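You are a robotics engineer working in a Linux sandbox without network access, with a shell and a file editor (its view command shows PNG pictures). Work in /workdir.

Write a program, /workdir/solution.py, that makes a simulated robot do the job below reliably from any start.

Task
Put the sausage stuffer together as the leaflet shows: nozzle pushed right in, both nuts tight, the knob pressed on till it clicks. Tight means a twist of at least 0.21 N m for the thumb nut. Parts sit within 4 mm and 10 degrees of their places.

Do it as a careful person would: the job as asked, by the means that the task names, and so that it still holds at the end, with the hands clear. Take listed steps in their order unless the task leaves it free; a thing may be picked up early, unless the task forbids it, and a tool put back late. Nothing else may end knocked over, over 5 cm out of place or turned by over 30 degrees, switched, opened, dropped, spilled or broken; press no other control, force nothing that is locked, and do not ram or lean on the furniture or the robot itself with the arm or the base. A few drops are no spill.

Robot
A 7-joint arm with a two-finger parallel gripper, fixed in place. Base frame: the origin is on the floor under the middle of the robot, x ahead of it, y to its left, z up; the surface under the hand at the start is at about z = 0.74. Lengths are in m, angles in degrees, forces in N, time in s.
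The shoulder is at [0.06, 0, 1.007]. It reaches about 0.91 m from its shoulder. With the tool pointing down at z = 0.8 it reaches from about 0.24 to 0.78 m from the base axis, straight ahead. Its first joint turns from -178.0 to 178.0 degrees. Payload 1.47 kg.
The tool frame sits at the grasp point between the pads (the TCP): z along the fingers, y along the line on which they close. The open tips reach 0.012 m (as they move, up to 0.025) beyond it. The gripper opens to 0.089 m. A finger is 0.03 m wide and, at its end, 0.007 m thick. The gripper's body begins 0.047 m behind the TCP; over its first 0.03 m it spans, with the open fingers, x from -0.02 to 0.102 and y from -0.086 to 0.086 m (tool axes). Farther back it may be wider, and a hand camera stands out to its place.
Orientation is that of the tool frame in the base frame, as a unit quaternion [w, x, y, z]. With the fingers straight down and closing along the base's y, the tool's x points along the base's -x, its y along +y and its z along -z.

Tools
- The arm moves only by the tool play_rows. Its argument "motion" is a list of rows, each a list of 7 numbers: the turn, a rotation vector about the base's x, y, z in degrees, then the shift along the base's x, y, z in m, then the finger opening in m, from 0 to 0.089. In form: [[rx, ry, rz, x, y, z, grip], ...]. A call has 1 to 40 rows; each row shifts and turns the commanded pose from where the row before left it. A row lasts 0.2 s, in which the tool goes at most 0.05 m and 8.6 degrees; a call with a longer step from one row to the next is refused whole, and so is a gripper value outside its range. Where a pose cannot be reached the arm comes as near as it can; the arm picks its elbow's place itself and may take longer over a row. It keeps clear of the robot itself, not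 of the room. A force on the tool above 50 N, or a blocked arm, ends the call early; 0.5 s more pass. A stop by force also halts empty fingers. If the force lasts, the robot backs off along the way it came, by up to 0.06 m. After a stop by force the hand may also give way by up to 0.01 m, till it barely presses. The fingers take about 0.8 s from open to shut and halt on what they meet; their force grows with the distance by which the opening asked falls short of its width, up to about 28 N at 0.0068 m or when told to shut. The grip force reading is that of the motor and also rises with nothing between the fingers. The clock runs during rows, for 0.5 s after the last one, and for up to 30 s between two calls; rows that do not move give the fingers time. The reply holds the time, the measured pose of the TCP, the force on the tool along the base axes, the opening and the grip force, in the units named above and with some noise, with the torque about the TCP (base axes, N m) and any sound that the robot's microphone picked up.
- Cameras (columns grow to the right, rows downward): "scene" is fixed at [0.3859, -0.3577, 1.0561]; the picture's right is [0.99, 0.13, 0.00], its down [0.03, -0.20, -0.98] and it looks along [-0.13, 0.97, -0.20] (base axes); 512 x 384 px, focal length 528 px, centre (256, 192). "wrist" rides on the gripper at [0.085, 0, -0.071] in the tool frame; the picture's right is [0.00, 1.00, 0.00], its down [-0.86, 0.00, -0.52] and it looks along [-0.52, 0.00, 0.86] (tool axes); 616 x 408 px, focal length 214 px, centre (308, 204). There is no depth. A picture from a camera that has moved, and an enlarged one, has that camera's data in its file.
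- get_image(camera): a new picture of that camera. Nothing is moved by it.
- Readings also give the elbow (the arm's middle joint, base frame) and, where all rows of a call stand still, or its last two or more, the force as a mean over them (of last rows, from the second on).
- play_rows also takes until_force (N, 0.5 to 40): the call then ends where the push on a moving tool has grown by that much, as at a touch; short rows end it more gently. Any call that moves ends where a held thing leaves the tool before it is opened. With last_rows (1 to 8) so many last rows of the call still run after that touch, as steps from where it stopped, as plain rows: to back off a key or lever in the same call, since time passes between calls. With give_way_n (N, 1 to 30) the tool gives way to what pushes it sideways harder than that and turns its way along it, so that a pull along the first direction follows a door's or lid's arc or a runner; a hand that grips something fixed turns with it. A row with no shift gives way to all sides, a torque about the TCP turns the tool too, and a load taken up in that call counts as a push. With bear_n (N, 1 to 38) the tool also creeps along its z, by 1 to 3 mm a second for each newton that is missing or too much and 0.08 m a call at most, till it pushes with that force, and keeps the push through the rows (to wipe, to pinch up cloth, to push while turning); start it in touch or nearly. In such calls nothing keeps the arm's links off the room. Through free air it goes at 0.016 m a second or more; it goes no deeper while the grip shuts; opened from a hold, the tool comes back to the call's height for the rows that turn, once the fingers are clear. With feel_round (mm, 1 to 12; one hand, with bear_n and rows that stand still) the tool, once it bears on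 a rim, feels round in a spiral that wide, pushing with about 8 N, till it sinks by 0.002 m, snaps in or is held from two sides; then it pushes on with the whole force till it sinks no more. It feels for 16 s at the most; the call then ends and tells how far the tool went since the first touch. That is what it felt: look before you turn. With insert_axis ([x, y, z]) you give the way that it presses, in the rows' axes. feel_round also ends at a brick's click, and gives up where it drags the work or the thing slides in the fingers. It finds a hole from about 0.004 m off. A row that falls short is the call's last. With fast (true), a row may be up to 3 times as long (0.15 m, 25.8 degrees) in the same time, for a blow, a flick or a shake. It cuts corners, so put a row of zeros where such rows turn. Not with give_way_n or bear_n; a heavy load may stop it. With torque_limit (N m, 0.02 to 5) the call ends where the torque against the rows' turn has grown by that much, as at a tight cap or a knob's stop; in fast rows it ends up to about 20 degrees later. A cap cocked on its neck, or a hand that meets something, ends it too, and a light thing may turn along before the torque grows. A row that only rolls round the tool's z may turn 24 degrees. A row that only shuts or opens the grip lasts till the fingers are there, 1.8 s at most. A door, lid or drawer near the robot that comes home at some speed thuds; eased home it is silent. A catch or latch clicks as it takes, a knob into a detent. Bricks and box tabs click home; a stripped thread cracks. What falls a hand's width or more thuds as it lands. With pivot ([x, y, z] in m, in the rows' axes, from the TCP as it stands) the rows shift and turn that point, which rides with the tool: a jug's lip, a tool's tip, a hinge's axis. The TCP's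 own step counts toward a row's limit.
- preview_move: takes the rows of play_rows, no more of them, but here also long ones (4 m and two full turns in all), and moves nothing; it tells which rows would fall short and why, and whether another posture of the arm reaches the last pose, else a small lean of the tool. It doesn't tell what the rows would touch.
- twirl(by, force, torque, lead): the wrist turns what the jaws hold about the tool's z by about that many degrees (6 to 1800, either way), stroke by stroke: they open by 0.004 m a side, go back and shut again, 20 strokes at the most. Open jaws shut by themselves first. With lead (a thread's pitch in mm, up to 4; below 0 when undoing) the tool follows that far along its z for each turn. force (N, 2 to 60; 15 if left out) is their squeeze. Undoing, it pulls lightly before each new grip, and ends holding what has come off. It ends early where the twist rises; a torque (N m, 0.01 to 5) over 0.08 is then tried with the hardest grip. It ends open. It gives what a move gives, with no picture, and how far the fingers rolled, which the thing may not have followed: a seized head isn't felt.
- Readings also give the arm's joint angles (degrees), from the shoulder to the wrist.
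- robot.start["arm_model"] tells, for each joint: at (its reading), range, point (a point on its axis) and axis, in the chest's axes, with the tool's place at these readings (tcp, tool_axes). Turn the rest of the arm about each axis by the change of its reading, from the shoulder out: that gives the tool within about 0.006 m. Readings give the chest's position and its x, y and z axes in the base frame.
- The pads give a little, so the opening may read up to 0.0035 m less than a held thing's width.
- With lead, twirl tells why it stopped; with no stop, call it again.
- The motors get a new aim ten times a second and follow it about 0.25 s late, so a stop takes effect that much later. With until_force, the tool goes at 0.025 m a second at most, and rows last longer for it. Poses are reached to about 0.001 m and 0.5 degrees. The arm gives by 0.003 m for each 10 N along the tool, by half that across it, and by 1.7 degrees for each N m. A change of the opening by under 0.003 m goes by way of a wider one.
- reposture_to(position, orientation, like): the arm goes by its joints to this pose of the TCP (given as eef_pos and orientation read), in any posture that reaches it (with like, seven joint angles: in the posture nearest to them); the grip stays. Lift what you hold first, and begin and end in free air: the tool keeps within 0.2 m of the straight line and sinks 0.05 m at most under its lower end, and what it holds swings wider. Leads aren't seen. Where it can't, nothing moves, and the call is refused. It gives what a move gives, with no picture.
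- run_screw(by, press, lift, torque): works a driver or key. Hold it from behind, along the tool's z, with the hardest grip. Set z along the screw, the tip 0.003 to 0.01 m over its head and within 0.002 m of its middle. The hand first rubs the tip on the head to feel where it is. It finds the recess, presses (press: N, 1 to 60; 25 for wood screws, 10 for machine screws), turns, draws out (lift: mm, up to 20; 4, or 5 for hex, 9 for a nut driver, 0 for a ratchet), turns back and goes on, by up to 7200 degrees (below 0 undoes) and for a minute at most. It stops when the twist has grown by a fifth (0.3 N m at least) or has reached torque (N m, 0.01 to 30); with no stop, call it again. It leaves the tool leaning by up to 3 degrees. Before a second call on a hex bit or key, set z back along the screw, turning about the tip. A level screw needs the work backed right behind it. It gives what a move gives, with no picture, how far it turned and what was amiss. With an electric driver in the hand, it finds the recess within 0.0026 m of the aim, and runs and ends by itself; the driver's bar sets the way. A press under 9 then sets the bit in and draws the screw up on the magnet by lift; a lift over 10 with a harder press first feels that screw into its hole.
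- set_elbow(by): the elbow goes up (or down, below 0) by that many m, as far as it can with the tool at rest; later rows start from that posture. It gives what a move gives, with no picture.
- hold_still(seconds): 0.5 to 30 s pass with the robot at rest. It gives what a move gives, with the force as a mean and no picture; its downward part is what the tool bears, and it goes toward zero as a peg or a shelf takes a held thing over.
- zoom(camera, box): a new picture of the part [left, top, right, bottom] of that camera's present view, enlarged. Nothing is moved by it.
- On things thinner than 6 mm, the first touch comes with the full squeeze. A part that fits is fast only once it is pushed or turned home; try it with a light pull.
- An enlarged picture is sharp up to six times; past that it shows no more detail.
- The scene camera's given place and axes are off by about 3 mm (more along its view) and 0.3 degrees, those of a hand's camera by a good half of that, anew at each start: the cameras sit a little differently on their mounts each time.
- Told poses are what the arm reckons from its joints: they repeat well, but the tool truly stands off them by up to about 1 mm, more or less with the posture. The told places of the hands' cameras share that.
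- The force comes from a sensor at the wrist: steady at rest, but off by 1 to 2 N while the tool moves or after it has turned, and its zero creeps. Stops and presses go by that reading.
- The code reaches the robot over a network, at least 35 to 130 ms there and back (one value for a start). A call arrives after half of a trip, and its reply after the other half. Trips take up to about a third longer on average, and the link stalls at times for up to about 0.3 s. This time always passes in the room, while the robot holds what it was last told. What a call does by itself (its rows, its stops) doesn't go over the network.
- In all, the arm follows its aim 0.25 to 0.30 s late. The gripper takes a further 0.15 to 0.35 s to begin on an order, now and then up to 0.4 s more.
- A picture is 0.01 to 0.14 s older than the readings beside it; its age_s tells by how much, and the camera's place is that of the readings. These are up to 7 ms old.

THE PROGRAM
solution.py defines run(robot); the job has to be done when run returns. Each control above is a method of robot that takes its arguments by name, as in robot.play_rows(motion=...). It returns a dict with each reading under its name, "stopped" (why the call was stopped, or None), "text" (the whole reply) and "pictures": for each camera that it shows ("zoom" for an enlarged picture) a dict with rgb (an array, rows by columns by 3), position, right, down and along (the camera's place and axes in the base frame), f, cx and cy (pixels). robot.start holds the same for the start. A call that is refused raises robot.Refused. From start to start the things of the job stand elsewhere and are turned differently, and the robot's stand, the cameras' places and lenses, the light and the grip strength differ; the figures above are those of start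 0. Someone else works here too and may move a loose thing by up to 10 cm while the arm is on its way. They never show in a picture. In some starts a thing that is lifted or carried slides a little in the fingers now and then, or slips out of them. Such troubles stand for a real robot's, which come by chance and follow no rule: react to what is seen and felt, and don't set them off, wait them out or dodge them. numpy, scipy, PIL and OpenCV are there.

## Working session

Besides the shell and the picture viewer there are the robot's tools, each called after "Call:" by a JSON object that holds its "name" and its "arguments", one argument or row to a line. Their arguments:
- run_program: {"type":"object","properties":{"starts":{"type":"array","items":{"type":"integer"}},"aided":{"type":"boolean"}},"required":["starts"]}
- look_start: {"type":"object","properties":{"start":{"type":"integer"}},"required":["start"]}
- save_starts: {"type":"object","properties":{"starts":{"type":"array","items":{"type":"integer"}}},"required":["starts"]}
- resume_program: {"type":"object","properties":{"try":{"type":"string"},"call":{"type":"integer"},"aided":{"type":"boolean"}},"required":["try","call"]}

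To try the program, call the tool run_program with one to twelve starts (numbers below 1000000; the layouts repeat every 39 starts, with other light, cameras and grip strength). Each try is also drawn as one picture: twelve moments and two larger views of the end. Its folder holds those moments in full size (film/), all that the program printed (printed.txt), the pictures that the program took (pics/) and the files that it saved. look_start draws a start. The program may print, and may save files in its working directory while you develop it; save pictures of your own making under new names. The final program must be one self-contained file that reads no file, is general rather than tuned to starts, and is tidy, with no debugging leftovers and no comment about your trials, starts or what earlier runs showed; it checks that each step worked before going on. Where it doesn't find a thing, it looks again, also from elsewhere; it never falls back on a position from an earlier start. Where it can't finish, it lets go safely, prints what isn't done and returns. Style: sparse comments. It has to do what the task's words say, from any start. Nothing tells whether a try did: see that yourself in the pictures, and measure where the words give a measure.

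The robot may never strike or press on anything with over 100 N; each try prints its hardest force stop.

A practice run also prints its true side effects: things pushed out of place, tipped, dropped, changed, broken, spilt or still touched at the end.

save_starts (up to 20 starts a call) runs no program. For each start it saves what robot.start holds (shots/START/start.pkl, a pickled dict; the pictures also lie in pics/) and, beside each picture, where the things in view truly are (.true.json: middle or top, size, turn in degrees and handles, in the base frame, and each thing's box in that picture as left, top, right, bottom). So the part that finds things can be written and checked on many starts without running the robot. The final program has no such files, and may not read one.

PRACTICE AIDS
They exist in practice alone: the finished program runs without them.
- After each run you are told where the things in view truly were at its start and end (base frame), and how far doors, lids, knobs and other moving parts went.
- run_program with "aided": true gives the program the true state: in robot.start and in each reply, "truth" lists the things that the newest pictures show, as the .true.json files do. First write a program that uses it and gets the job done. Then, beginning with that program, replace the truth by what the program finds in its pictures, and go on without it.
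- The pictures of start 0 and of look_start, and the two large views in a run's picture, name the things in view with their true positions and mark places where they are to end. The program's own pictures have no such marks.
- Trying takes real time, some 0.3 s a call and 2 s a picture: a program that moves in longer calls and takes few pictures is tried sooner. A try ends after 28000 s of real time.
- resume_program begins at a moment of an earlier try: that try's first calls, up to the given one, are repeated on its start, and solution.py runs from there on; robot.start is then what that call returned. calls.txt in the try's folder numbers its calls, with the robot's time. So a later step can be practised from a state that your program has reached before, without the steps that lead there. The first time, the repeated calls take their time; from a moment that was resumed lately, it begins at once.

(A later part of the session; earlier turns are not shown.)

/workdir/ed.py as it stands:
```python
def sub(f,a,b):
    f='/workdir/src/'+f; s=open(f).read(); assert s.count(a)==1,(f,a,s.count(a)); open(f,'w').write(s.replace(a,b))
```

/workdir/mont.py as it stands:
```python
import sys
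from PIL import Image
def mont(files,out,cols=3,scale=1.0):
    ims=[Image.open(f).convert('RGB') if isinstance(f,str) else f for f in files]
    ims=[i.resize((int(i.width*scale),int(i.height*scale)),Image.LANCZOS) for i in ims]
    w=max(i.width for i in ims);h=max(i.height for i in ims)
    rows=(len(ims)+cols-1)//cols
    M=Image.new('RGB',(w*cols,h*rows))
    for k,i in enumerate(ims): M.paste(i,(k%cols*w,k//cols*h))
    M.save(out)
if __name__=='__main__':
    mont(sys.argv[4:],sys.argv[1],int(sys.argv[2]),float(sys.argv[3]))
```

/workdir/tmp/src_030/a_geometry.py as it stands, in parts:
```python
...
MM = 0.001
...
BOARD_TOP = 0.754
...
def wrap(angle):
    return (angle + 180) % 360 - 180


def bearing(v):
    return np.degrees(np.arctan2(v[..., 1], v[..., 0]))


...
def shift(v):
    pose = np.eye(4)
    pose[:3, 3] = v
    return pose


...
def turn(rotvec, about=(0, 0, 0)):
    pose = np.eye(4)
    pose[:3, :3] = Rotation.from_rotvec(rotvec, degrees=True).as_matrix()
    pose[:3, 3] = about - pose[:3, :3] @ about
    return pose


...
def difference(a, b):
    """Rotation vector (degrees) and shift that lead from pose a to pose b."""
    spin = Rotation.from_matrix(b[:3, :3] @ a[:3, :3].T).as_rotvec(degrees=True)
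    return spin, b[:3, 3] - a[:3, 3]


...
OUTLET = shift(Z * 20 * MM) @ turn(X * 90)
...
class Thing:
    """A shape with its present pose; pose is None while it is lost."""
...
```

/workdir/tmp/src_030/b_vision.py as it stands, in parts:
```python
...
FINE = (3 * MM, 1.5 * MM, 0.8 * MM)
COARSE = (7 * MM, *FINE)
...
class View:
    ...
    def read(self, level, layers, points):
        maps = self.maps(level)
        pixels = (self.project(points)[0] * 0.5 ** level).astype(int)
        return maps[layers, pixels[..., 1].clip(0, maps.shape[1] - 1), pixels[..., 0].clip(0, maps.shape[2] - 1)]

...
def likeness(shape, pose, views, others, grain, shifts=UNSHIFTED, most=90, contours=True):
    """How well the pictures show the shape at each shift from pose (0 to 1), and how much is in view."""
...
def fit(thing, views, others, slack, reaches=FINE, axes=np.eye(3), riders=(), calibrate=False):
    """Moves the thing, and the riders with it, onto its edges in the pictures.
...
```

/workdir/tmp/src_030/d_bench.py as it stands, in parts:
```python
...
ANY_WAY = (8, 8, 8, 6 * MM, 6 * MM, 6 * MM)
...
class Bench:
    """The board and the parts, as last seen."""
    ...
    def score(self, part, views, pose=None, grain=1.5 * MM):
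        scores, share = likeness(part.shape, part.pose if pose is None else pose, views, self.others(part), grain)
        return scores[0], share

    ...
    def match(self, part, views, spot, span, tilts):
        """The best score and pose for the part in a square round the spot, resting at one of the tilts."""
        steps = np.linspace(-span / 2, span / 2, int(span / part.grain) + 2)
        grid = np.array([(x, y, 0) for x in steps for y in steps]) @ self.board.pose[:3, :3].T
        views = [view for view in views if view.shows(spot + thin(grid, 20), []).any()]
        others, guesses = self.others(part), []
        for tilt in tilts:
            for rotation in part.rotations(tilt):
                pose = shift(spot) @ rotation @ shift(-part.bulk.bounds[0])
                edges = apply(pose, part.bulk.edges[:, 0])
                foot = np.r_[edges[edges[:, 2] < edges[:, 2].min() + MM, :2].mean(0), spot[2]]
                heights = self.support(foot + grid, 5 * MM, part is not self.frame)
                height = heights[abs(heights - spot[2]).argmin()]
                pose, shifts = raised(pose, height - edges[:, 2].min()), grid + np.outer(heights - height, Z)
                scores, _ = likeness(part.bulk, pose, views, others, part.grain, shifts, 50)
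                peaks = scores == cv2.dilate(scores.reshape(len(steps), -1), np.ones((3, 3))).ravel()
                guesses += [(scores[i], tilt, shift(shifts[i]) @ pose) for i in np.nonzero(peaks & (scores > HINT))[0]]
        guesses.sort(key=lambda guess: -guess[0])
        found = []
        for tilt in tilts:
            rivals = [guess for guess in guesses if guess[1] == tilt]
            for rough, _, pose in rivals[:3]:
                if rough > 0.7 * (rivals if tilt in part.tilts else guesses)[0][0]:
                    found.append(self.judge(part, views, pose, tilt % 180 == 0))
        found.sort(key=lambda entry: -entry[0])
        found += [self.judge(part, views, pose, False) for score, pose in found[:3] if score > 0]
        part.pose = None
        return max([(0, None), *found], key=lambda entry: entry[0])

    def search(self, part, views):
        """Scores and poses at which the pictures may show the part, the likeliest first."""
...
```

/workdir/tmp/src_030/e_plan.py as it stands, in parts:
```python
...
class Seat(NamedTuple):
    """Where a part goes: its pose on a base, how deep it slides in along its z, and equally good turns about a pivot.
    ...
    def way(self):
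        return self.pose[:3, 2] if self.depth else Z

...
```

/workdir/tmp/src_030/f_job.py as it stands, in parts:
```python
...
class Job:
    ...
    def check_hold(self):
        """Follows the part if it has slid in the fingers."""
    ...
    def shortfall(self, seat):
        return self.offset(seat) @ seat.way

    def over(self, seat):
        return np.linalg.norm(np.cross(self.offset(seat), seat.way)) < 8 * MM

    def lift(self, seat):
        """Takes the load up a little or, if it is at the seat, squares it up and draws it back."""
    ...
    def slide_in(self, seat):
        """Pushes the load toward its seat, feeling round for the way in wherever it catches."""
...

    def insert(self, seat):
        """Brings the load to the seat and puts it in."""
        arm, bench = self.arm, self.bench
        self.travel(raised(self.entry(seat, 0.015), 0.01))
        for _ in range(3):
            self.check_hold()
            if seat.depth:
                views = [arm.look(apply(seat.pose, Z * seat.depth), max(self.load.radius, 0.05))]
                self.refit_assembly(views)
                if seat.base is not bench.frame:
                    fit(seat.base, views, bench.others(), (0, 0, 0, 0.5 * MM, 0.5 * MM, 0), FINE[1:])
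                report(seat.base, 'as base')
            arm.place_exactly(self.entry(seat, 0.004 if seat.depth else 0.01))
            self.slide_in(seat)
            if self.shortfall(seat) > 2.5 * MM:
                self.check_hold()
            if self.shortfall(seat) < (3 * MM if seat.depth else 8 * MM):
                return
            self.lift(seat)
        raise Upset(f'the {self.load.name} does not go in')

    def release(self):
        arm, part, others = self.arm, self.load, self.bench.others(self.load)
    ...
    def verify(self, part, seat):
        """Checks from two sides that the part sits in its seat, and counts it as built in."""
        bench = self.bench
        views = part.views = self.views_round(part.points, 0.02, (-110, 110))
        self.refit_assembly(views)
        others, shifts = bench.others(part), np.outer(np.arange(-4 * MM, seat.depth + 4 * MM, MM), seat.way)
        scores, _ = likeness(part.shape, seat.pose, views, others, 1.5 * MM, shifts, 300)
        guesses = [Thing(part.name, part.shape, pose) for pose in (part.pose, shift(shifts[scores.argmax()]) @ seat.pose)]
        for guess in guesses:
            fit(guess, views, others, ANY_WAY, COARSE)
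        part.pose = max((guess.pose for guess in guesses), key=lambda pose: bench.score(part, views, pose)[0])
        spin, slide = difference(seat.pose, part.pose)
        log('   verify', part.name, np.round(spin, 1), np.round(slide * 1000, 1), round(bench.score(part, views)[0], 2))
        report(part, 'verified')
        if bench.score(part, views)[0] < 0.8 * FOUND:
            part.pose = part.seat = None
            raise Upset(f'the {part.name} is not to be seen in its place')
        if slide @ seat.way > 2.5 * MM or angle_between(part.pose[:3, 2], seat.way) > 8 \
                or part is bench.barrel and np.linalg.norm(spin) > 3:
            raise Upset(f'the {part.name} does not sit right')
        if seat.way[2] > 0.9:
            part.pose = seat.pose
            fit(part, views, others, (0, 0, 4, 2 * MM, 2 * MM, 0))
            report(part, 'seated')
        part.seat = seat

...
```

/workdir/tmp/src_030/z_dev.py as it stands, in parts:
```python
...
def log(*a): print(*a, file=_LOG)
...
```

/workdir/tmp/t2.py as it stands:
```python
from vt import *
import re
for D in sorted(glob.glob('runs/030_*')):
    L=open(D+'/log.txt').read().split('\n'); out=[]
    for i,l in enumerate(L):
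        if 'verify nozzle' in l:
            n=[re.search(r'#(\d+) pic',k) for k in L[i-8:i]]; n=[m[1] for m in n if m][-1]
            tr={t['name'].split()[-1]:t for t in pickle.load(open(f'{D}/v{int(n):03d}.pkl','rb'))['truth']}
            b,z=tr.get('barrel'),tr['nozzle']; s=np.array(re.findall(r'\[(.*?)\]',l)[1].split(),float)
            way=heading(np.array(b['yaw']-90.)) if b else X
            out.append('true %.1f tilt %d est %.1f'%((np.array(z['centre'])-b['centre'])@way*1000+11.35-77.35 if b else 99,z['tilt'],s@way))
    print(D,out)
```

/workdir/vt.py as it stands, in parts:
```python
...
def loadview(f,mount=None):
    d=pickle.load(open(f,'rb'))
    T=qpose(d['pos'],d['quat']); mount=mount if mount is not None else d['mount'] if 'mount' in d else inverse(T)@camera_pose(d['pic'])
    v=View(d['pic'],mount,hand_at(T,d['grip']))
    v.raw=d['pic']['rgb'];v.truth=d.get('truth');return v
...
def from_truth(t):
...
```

```bash
cd /workdir && export OMP_NUM_THREADS=1 && PYTHONPATH=. python3 tmp/t2.py; cat vt.py; grep -n "STEP last" -A40 runs/030_start94/log.txt | cut -c1-200 | head -70
```

```text
# offline helpers
import pickle,glob,json,time,sys
src=''.join(open(f).read() for f in sorted(glob.glob('/workdir/src/[a-y]_*.py')))
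exec(compile(src,'core','exec'))
from PIL import Image
from mont import mont
def qpose(p,q):
    T=shift(p);T[:3,:3]=Rotation.from_quat([*q[1:],q[0]]).as_matrix();return T
def loadview(f,mount=None):
    d=pickle.load(open(f,'rb'))
    T=qpose(d['pos'],d['quat']); mount=mount if mount is not None else d['mount'] if 'mount' in d else inverse(T)@camera_pose(d['pic'])
    v=View(d['pic'],mount,hand_at(T,d['grip']))
    v.raw=d['pic']['rgb'];v.truth=d.get('truth');return v
SH={'frame':FRAME,'barrel':BARREL,'nozzle':NOZZLE,'piston':PISTON,'crossbar':CROSSBAR,'nut':NUT,'ring':RING,'knob':KNOB,'board':BOARD}
def from_truth(t):
    n=t['name'].split()[-1]
    if n not in SH: return None
    th=Thing(n,SH[n]); R=turn(Z*t['yaw'])
    if n=='nozzle': R=R@turn(X*90)
    elif t['tilt']>5: R=R@turn(X*t['tilt'])
    th.pose=shift(t['centre'])@R@shift(-th.middle)
    if n=='board': th.pose[2,3]=BOARD_TOP
    elif t['tilt']<5: th.pose[2,3]=t['foot_top_z'][0]
    return th
def draw(v,things,scale=2,hand=False,col=(0,255,0)):
    im=cv2.resize(v.raw,None,fx=scale,fy=scale,interpolation=cv2.INTER_CUBIC)
    for t in things:
        if t.pose is None: continue
        p,n,_=v.edge_points(t.shape,t.pose,[o for o in things if o is not t and o.pose is not None and o.name!='board'])
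        for u in v.project(p)[0]: cv2.circle(im,tuple(int(x) for x in (u*scale-0.5)*8),6,col,-1,cv2.LINE_AA,3)
    if hand:
        h=v.hand; r=h.shape.outline(apply(inverse(h.pose),v.eye))
        u,d=v.project(apply(h.pose,r[:,:3]))
        for w in u[d>0.01]: cv2.circle(im,tuple(int(x) for x in w*scale),2,(255,0,255),-1)
    return Image.fromarray(im)
450:STEP last check of the nozzle
451-  #297 go<travel<views_round t=998/1927 p=[0.4071, 0.1408, 1.0081] F=[0.3, 0.0, -0.7] g=0.088 q=[27, -20, -4, 130, -2, 70, -108] 
452-  #298 pic wrist f=966 look<views_round<verify
453-  #299 go<travel<views_round t=1005/1935 p=[0.4073, 0.1409, 1.0083] F=[-0.3, 0.0, -0.1] g=0.088 q=[-6, -22, 24, 130, 10, 70, 102] 
454-  #300 pic wrist f=1184 look<views_round<verify
455-   @ frame assembly 0.78 0.22 c=[479.3 140.  830.5] tilt=0.0 yaw=-90.1 ERR=[-0.7  0.   0.5] true tilt=0 yaw=-90.0
456-   verify nozzle [-0.1 -4.5  0.4] [-2.5  0.   0.9] 0.76
457-   @ nozzle verified c=[400.2 141.  785.5] tilt=94.5 yaw=-90.5 ERR=[-1.8 -0.   1.5] true tilt=95 yaw=-89.0
458-  #301 nudge<withdraw<attempt t=1007/1938 p=[0.4077, 0.1405, 1.0582] F=[0.1, -0.2, -0.4] g=0.088 q=[-6, -22, 23, 122, 9, 79, 102] 
459-  #302 go<travel<take t=1017/1949 p=[0.3701, 0.1414, 0.845] F=[0.1, -0.2, -0.7] g=0.039 q=[40, -14, -16, 153, -6, 40, -151] 
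460-  #303 pic wrist f=691 look<refit<take
461-   @ nozzle refit 0.79 moved 0.3 c=[400.1 140.9 785.2] tilt=93.9 yaw=-90.5 ERR=[-1.9 -0.1  1.2] true tilt=95 yaw=-89.0
462-  #304 pic wrist f=214 look<check_surroundings<take
463-  #305 take<carry<bring t=1019/1954 p=[0.3701, 0.1413, 0.8437] F=[0.0, -0.1, -0.9] g=0.039 q=[40, -14, -16, 153, -6, 40, -151] 
464-  #306 feel<take<carry t=1022/1958 p=[0.3703, 0.1416, 0.7881] F=[-0.3, -0.2, 0.1] g=0.039 q=[41, -3, -17, 156, -2, 27, -154] 
465-  #307 grip<take<carry t=1024/1960 p=[0.3702, 0.1417, 0.7881] F=[-0.4, 0.0, 0.1] g=0.0163 q=[41, -3, -17, 156, -2, 27, -154] 
466-  #308 pic wrist f=470 look<look_at_load<take
467-   @ nozzle gripped, 41 edges c=[400.1 141.6 785.2] tilt=93.9 yaw=-90.2 ERR=[-1.9  0.6  1.2] true tilt=95 yaw=-90.0
468-  #309 lift<carry<bring t=1026/1967 p=[0.3679, 0.1427, 0.7926] F=[0.0, -1.1, -0.3] g=0.0163 q=[42, -3, -18, 153, 1, 33, -156] 
469-  #310 feel<lift<carry t=1028/1971 p=[0.3405, 0.1431, 0.7931] F=[0.1, 0.1, 0.1] g=0.0163 q=[42, -7, -16, 158, -1, 32, -152] 
470-  #311 pic wrist f=469 look<look_at_load<check_hold
471-   hold nozzle 0.98 [-0. -0.  0.] [0. 0. 0.]
472-   @ nozzle held c=[370.2 142.8 788.4] tilt=90.3 yaw=-90.6 ERR=[-1.8 -0.2  1.4] true tilt=90 yaw=-91.0
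473-  #312 go<travel<insert t=1029/1974 p=[0.3385, 0.1431, 0.8026] F=[-0.1, 0.1, 0.2] g=0.0163 q=[42, -9, -16, 158, -2, 35, -152] 
474-  #313 pic wrist f=469 look<look_at_load<check_hold
475-   hold nozzle 0.95 [ 0. -0.  0.] [0. 0. 0.]
476-   @ nozzle held c=[368.2 142.8 797.9] tilt=90.3 yaw=-90.6 ERR=[-1.8  0.8  1.9] true tilt=90 yaw=-91.0
477-  #314 pic wrist f=681 look<insert<carry
478-   @ barrel as base c=[468.6 140.5 823. ] tilt=0.0 yaw=-90.9 ERR=[ 0.6 -0.5 -0. ] true tilt=0 yaw=-92.0
479-  #315 place_exactly<insert<carry t=1030/1978 p=[0.3498, 0.1423, 0.7927] F=[-0.3, -0.1, 0.0] g=0.0163 q=[42, -6, -17, 156, 0, 32, -154] 
480-  #316 place_exactly<insert<carry t=1031/1980 p=[0.3498, 0.1427, 0.7927] F=[-0.1, 0.1, 0.2] g=0.0163 q=[42, -6, -17, 156, 0, 32, -154] 
481-  #317 feel<slide_in<insert t=1037/1989 p=[0.3725, 0.1427, 0.7928] F=[-1.1, 0.1, -0.1] g=0.0163 q=[41, -2, -17, 152, 2, 33, -157] stopped in row 26: the force on the tool changed by as much as was
482-   short nozzle 0.5
483-  #318 grip<release<carry t=1038/1992 p=[0.3725, 0.1427, 0.7928] F=[0.0, -0.1, 0.0] g=0.0387 q=[41, -2, -17, 152, 2, 33, -157] 
484-  #319 nudge<release<carry t=1040/1994 p=[0.3732, 0.1432, 0.8412] F=[-0.2, -0.2, 0.0] g=0.0387 q=[40, -10, -17, 150, -2, 43, -154] 
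485-  #320 go<travel<views_round t=1043/1998 p=[0.4087, 0.1423, 1.0082] F=[-0.1, 0.3, 0.0] g=0.0387 q=[31, -20, -8, 130, -3, 70, -107] 
486-  #321 grip<views_round<verify t=1045/2000 p=[0.4086, 0.1422, 1.0082] F=[-0.1, 0.0, 0.1] g=0.0877 q=[31, -20, -8, 130, -3, 70, -107] 
487-  #322 pic wrist f=960 look<views_round<verify
488-  #323 go<travel<views_round t=1052/2008 p=[0.4091, 0.1431, 1.0082] F=[-0.2, 0.2, 0.1] g=0.0877 q=[-2, -21, 21, 130, 8, 70, 103] 
489-  #324 pic wrist f=1176 look<views_round<verify
490-   @ frame assembly 0.71 0.22 c=[479.4 139.7 830.5] tilt=0.0 yaw=-90.7 ERR=[-0.6 -0.3  0.5] true tilt=0 yaw=-90.0Traceback (most recent call last):
  File "/workdir/tmp/t2.py", line 1, in <module>
    from vt import *
  File "/workdir/vt.py", line 4, in <module>
    exec(compile(src,'core','exec'))
    ~~~~^^^^^^^^^^^^^^^^^^^^^^^^^^^^
  File "core", line 12, in <module>
    v=View(d['pic'],mount,hand_at(T,d['grip']))
    ^^^^^^
ModuleNotFoundError: No module named 'cv2'
```

```bash
cd /workdir && export OMP_NUM_THREADS=1 && PYTHONPATH=.:$PYTHONPATH python3 tmp/t2.py; grep -h "verify nozzle" runs/030_*/log.txt runs/029_*/log.txt | cut -c1-100; grep -h "short nozzle" runs/030_*/log.txt | tr '\n' ' '
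```

```text
runs/030_start100 ['true -0.2 tilt 93 est 1.2', 'true 0.5 tilt 95 est 2.5', 'true -1.7 tilt 94 est 0.9']
runs/030_start101 ['true -0.9 tilt 93 est 1.0', 'true -0.2 tilt 94 est 1.7']
runs/030_start102 ['true -0.9 tilt 94 est 1.4', 'true 0.5 tilt 95 est 2.2']
runs/030_start103 ['true -0.2 tilt 94 est -4.0', 'true -0.2 tilt 95 est -3.3']
runs/030_start78 ['true -1.7 tilt 94 est 1.1', 'true -0.2 tilt 94 est 2.1']
runs/030_start81 ['true -0.9 tilt 94 est 1.0', 'true -0.9 tilt 94 est 1.8']
runs/030_start90 ['true -1.0 tilt 94 est -5.4', 'true -1.0 tilt 94 est 1.9']
runs/030_start93 ['true -1.0 tilt 94 est 1.2', 'true -1.0 tilt 95 est 2.1']
runs/030_start94 ['true -0.0 tilt 94 est 1.8', 'true 0.0 tilt 95 est 2.5', 'true -1.0 tilt 94 est 1.2']
runs/030_start95 ['true -1.0 tilt 94 est 0.6', 'true -1.0 tilt 94 est 1.7']
runs/030_start98 ['true -1.0 tilt 94 est -5.6', 'true -1.0 tilt 94 est 1.6']
runs/030_start99 ['true -1.0 tilt 94 est -5.7', 'true -1.0 tilt 94 est -4.9']
   verify nozzle [ 2.3 -2.4  0.8] [-1.  -0.7 -0.4] 0.82
   verify nozzle [ 2.9 -2.9  0.6] [-1.8 -1.8 -0.6] 0.74
   verify nozzle [ 2.9 -2.9  0.8] [-0.9 -0.4 -0. ] 0.78
   verify nozzle [ 2.3 -2.5 -0.3] [-0.7 -0.7  0.1] 0.74
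   verify nozzle [ 2.8 -3.1  0.2] [-1.4 -1.   1.2] 0.75
   verify nozzle [ 3.1 -3.3 -0.3] [-0.9 -1.1  0.4] 0.78
   verify nozzle [ 2.9 -3.1 -0.1] [-1.5 -1.6  0.1] 0.77
   verify nozzle [ 2.9 -2.9  0.4] [2.7 2.9 0.6] 0.56
   verify nozzle [ 3.5 -3.4 -0.4] [2.3 2.3 1.2] 0.57
   verify nozzle [ 2.6 -2.8 -0. ] [-0.7 -0.8  0.2] 0.78
   verify nozzle [ 2.9 -3.2 -0.2] [-1.4 -1.6  1. ] 0.74
   verify nozzle [ 2.5 -2.7 -0.6] [-0.8 -0.6 -0.8] 0.77
   verify nozzle [ 2.8 -3.  -0.4] [-1.4 -1.2 -0.6] 0.76
   verify nozzle [-0.1 -3.3  0.9] [5.4 0.2 0.2] 0.58
   verify nozzle [-0.  -4.1  0.5] [-1.9 -0.   0.1] 0.87
   verify nozzle [ 2.8 -2.9  0.5] [-0.9 -0.8  0.4] 0.8
   verify nozzle [ 3.3 -3.4 -0.2] [-1.5 -1.4  0.1] 0.76
   verify nozzle [-0.1 -3.6  1.9] [-1.8  0.2  0.6] 0.77
   verify nozzle [-0.1 -4.5  0.4] [-2.5  0.   0.9] 0.76
   verify nozzle [-0.1 -3.8  0. ] [-1.2  0.2  1. ] 0.75
   verify nozzle [ 0.1 -4.1  0.6] [-0.6  0.1 -0. ] 0.78
   verify nozzle [ 0.3 -4.6  0.5] [-1.7  0.1  0.4] 0.77
   verify nozzle [-0.5 -3.9  0.3] [5.6 0.1 0.3] 0.58
   verify nozzle [-0.  -4.1  0.7] [-1.6  0.1 -0.1] 0.85
   verify nozzle [-0.  -3.5  0.5] [5.7 0.2 0.1] 0.58
   verify nozzle [-0.  -4.5  0.5] [4.9 0.3 0.8] 0.55
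   verify nozzle [-0.2 -2.6  0.5] [-0.7  0.1  0.3] 0.76
   verify nozzle [ 2.8 -2.8  1.1] [ 0.2  0.2 -0.8] 0.79
   verify nozzle [-0.  -3.  -0.7] [ 0.2  0.2 -0.7] 0.85
   verify nozzle [ 2.8 -2.8  0.2] [-0.7 -0.7 -0.8] 0.77
   verify nozzle [ 2.8 -2.9  0.4] [-0.9 -0.8  0.4] 0.81
   verify nozzle [ 2.9 -2.8  1.2] [-0.7 -0.6  0.3] 0.83
   verify nozzle [ 2.8 -2.6  0.5] [-0.6 -0.6  0.3] 0.8
   verify nozzle [-0.1 -2.6  0.7] [-0.3  0.3 -0.7] 0.8
   verify nozzle [ 0.1 -3.7  0.8] [-1.3 -0.1  0.9] 0.76
   verify nozzle [-0.  -3.1  1.3] [5.3 0.3 0.1] 0.57
   verify nozzle [  1.9 -15.8   3.7] [ 2.1 -2.3 15.6] 0.2
   verify nozzle [ 2.2 -2.3  0.4] [-0.1 -0.5  0.2] 0.78
   verify nozzle [ 2.3 -2.4  0.4] [-0.6 -0.5 -0.1] 0.77
   short nozzle -1.6    short nozzle -0.4    short nozzle -0.9    short nozzle -0.8    short nozzle -1.1    short nozzle 0.0    short nozzle -0.7    short nozzle -1.1    short nozzle -0.8    short nozzle -0.9    short nozzle 0.5    short nozzle -1.0    short nozzle -1.6    short nozzle -1.7 
```

```bash
cd /workdir && ls runs/030_start94 | grep -v pkl; ls runs/030_start94/film | head -20; cat runs/030_start94/printed.txt; cat start0/pics/000_scene.json | head -40; python3 - <<'E'
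import json,glob
for f in glob.glob('shots/0/pics/*scene*.true.json'):
    print(open(f).read()[:3000])
E
```

```text
calls.txt
film
film.png
log.txt
pics
printed.txt
solution.py
00_0s.png
01_25s.png
02_49s.png
03_120s.png
04_153s.png
05_196s.png
06_232s.png
07_297s.png
08_434s.png
09_635s.png
10_886s.png
11_1054s.png
trying again: the part slipped out of the fingers
trying again: the nozzle does not sit right
The stuffer is put together.
{"position": [0.3859, -0.3577, 1.0561], "right": [0.9915, 0.1299, 0.0], "down": [0.0257, -0.1964, -0.9802], "along": [-0.1273, 0.9719, -0.198], "f": 527.5, "cx": 256.0, "cy": 192.0, "age_s": 0.033}{"time_s": 0.0, "things": [{"name": "stuffer barrel", "centre": [0.275, 0.678, 0.809], "size": [0.058, 0.08, 0.11], "yaw": -20.0, "tilt": 0, "foot_top_z": [0.754, 0.864], "box": [251, 182, 283, 240]}, {"name": "stuffer nozzle", "centre": [0.125, 0.704, 0.771], "size": [0.026, 0.026, 0.088], "yaw": -45.0, "tilt": 90, "foot_top_z": [0.758, 0.784], "box": [177, 217, 216, 231]}, {"name": "stuffer piston", "centre": [0.237, 0.469, 0.837], "size": [0.051, 0.049, 0.167], "yaw": 75.0, "tilt": 0, "foot_top_z": [0.754, 0.921], "box": [213, 173, 244, 276]}, {"name": "stuffer crossbar", "centre": [0.481, 0.413, 0.76], "size": [0.16, 0.03, 0.013], "yaw": 149.0, "tilt": 0, "foot_top_z": [0.754, 0.767], "box": [331, 269, 437, 307]}, {"name": "stop ring", "centre": [0.271, 0.383, 0.763], "size": [0.024, 0.023, 0.018], "yaw": 6.0, "tilt": 0, "foot_top_z": [0.754, 0.772], "box": [233, 278, 249, 295]}, {"name": "thumb nut", "centre": [0.345, 0.41, 0.763], "size": [0.03, 0.029, 0.018], "yaw": 86.0, "tilt": 0, "foot_top_z": [0.754, 0.772], "box": [281, 273, 302, 289]}, {"name": "thumb nut", "centre": [0.326, 0.283, 0.754], "size": [0.03, 0.029, 0.018], "yaw": -45.0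, "tilt": 90, "foot_top_z": [0.734, 0.775], "box": [259, 310, 280, 336]}, {"name": "palm knob", "centre": [0.431, 0.236, 0.771], "size": [0.042, 0.042, 0.034], "yaw": 105.0, "tilt": 0, "foot_top_z": [0.754, 0.788], "box": [337, 312, 373, 348]}, {"name": "stuffer frame", "centre": [0.346, 0.544, 0.83], "size": [0.18, 0.1, 0.153], "yaw": -45.0, "tilt": 0, "foot_top_z": [0.754, 0.907], "box": [244, 171, 354, 280]}]}
```

View /workdir/runs/030_start94/film.png

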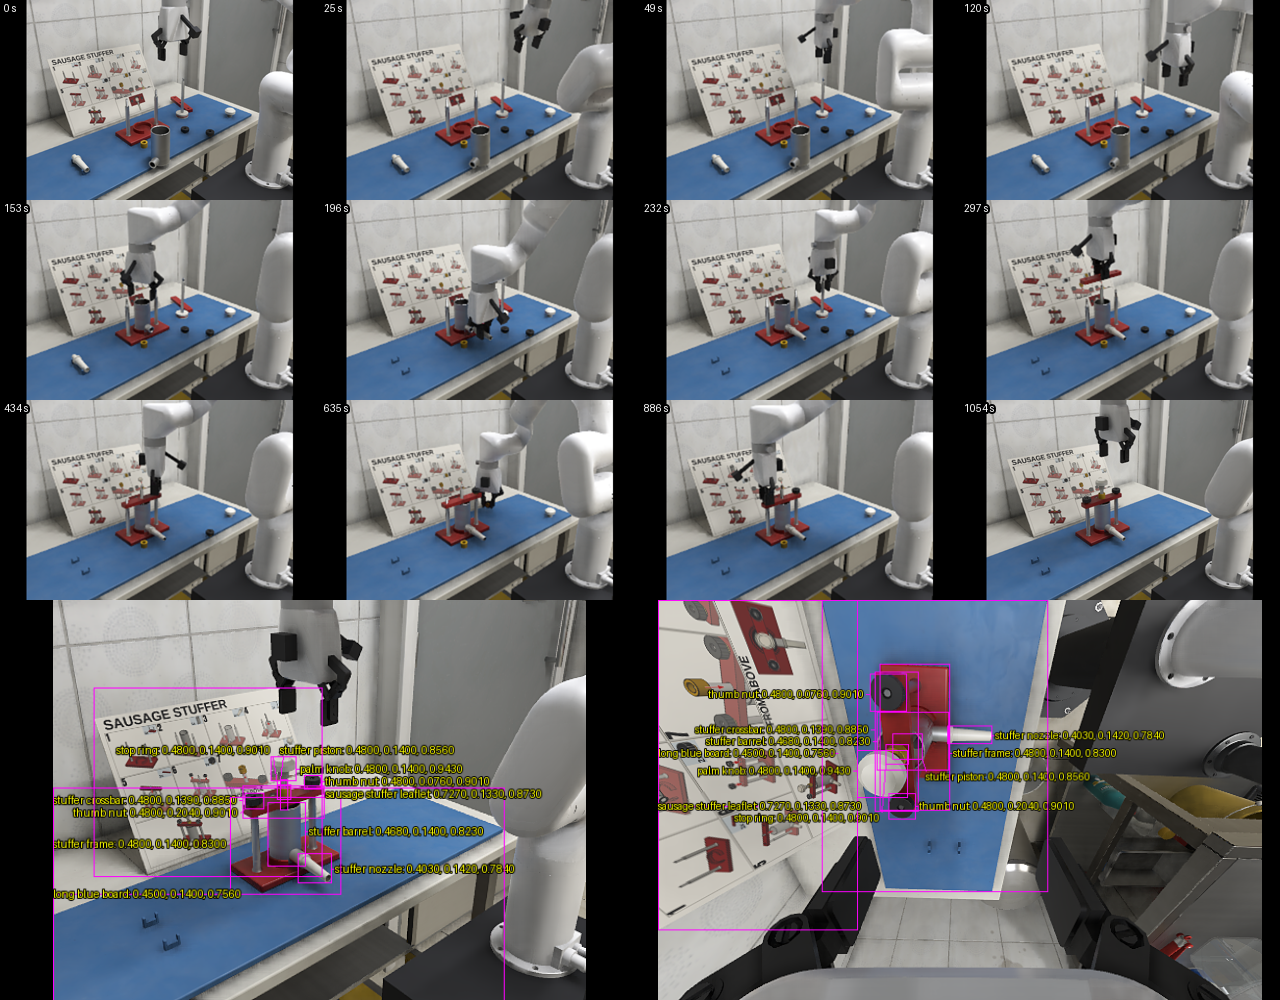

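```bash
cd /workdir && export OMP_NUM_THREADS=1 PYTHONPATH=.:$PYTHONPATH && cat > tmp/t3.py <<'E'
from vt import *
import re
for D in sorted(glob.glob('runs/030_*')):
    L=open(D+'/log.txt').read().split('\n')
    for i,l in enumerate(L):
        if 'verify nozzle' not in l: continue
        ns=[m[1] for m in [re.search(r'#(\d+) pic',k) for k in L[i-8:i]] if m][-2:]
        vs=[loadview(f'{D}/v{int(n):03d}.pkl') for n in ns]
        tr={t['name'].split()[-1]:t for v in vs for t in v.truth}
        b=Bench()
        b.frame.pose=from_truth(tr['frame']).pose; b.frame.pose[2,3]=BOARD_TOP
        if abs(wrap(tr['barrel']['yaw']-tr['frame']['yaw']))>90: b.frame.pose=b.frame.pose@turn(Z*180)
        b.barrel.pose=b.frame.pose@shift(Z*.014)@turn(Z*wrap(tr['barrel']['yaw']-bearing(b.frame.pose[:3,0])))
        fit(b.frame,vs,[],(0,0,2,3*MM,3*MM,0),riders=[b.barrel])
        seat=Seat(b.barrel, OUTLET @ shift(Z * 33.5 * MM), 18 * MM, (0,)); part=b.nozzle
        others=b.others(part); shifts=np.outer(np.arange(-4 * MM, seat.depth + 4 * MM, MM), seat.way)
        scores,_=likeness(part.shape, seat.pose, vs, others, 1.5 * MM, shifts, 300)
        out=[]
        for pose,reaches in product((seat.pose, shift(shifts[scores.argmax()]) @ seat.pose),(COARSE,FINE)):
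            g=Thing('g',part.shape,pose); fit(g,vs,others,ANY_WAY,reaches)
            out.append('%5.1f/%.2f'%(difference(seat.pose,g.pose)[1]@seat.way*1000,b.score(part,vs,g.pose)[0]))
        print(D[5:],'best shift',scores.argmax()-4,out)
E
python3 tmp/t3.py
```

```text
030_start100 best shift 1 ['  1.3/0.83', '  1.3/0.83', '  1.3/0.83', '  1.3/0.83']
030_start100 best shift 2 ['  2.5/0.73', '  2.5/0.74', '  2.5/0.73', '  2.5/0.73']
030_start100 best shift 0 ['  0.8/0.78', '  0.8/0.78', '  0.8/0.78', '  0.8/0.78']
030_start101 best shift 0 ['  0.7/0.74', '  0.7/0.74', '  0.7/0.74', '  0.7/0.74']
030_start101 best shift 1 ['  1.5/0.76', '  1.5/0.76', '  1.5/0.76', '  1.5/0.76']
030_start102 best shift 0 ['  1.1/0.78', '  1.2/0.78', '  1.1/0.78', '  1.2/0.78']
030_start102 best shift 2 ['  1.8/0.79', '  1.8/0.79', '  1.8/0.78', '  1.8/0.78']
030_start103 best shift 1 [' -4.2/0.56', '  1.9/0.73', ' -4.3/0.56', '  1.9/0.74']
030_start103 best shift 1 [' -3.1/0.58', '  0.5/0.69', ' -3.1/0.54', '  2.1/0.70']
030_start78 best shift 0 ['  0.8/0.78', '  0.8/0.78', '  0.8/0.78', '  0.8/0.78']
030_start78 best shift 1 ['  1.9/0.74', '  1.9/0.74', '  1.9/0.74', '  1.9/0.74']
030_start81 best shift 0 ['  0.7/0.77', '  0.7/0.77', '  0.7/0.77', '  0.7/0.77']
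030_start81 best shift 1 ['  1.5/0.77', '  1.5/0.77', '  1.5/0.77', '  1.5/0.77']
030_start90 best shift 0 [' -5.4/0.58', '  0.9/0.84', ' -5.4/0.58', '  0.9/0.84']
030_start90 best shift 1 [' -4.7/0.59', '  1.6/0.89', ' -4.7/0.59', '  1.6/0.89']
030_start93 best shift 0 ['  0.9/0.79', '  0.9/0.79', '  0.9/0.79', '  0.9/0.79']
030_start93 best shift 1 ['  1.8/0.77', '  1.8/0.77', '  1.8/0.77', '  1.8/0.77']
030_start94 best shift 1 ['  1.5/0.77', '  1.5/0.77', '  1.5/0.77', '  1.5/0.77']
030_start94 best shift 2 ['  2.3/0.76', '  2.3/0.76', '  2.3/0.76', '  2.3/0.76']
030_start94 best shift 0 ['  0.8/0.75', '  0.8/0.75', '  0.8/0.75', '  0.8/0.75']
030_start95 best shift 0 ['  0.8/0.77', '  0.8/0.77', '  0.8/0.77', '  0.8/0.77']
030_start95 best shift 1 ['  1.6/0.77', '  1.6/0.77', '  1.6/0.77', '  1.6/0.77']
030_start98 best shift 0 [' -5.3/0.58', '  0.9/0.86', ' -5.3/0.58', '  0.9/0.86']
030_start98 best shift 1 [' -4.6/0.57', '  1.6/0.84', ' -4.6/0.57', '  1.6/0.83']
030_start99 best shift 0 [' -5.3/0.58', '  0.9/0.83', ' -5.3/0.58', '  0.9/0.83']
030_start99 best shift 2 [' -4.8/0.55', '  1.8/0.84', '  1.8/0.84', '  1.8/0.83']
```

```bash
cd /workdir && export OMP_NUM_THREADS=1 PYTHONPATH=.:$PYTHONPATH && cp -r src tmp/src_031pre && python3 - <<'E'
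from ed import sub
sub('f_job.py','''        guesses = [Thing(part.name, part.shape, pose) for pose in (part.pose, shift(shifts[scores.argmax()]) @ seat.pose)]
        for guess in guesses:
            fit(guess, views, others, ANY_WAY, COARSE)
        part.pose = max((guess.pose for guess in guesses), key=lambda pose: bench.score(part, views, pose)[0])
''','''        found = []
        for pose, reaches in product((part.pose, shift(shifts[scores.argmax()]) @ seat.pose), (COARSE, FINE)):
            part.pose = pose
            fit(part, views, others, ANY_WAY, reaches)
            found.append(part.pose)
        part.pose = max(found, key=lambda pose: bench.score(part, views, pose)[0])
''')
sub('f_job.py','if slide @ seat.way > 2.5 * MM or','if slide @ seat.way > 3 * MM or')
sub('f_job.py','''    def insert(self, seat):
''','''    def push_home(self, seat):
        """Pushes a load that already sticks in a level seat the rest of the way; True if that did it."""
        if seat.way[2] > 0.9 or not self.over(seat) or self.shortfall(seat) > seat.depth:
            return False
        self.slide_in(seat)
        return self.shortfall(seat) < 2.5 * MM

    def insert(self, seat):
''')
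sub('f_job.py','''            self.lift(seat)
            self.check_hold()
            self.insert(seat)
        except Slip:''','''            if not self.push_home(seat):
                self.lift(seat)
                self.check_hold()
                self.insert(seat)
        except Slip:''')
E
cat e7.py; sh build.sh dev
```

```text
# ======== drop test: lets each listed part go once on its way, skips the twirls
import os as _os, random as _rnd
_START = int(re.findall(r'start(\d+)', _os.getcwd())[-1]) if re.findall(r'start(\d+)', _os.getcwd()) else 0
_RNG = _rnd.Random(_START)
_DROPS = set(_RNG.sample(['barrel', 'nozzle', 'piston', 'crossbar', 'first nut', 'second nut', 'stop ring', 'knob'], 4))
_insert = Job.insert
def _insert2(self, seat):
    load, arm = self.load, self.arm
    if seat.depth and load.name in _DROPS:
        _DROPS.discard(load.name)
        poses = self.route(arm.aim, self.entry(seat, 0.015))
        if poses:
            k = max(1, int(len(poses) * _RNG.uniform(0.1, 0.9)))
            arm.follow(poses[:k], 0.025)
            print('DROP', load.name, np.round(arm.pose[:3, 3], 3))
            log('DROP', load.name)
            arm.opening = min(load.width + 0.02, WIDE_OPEN)
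            arm.follow(poses[k:k + 2], 0.025, rest=3)
            raise Slip('test drop')
    return _insert(self, seat)
Job.insert = _insert2
def _screw(self, nut, x):
    if not nut.seat:
        self.install(nut, Seat(self.bench.frame, shift([x, 0, 146 * MM]), 7 * MM))
Job.screw_on = _screw
1935 solution.py
```

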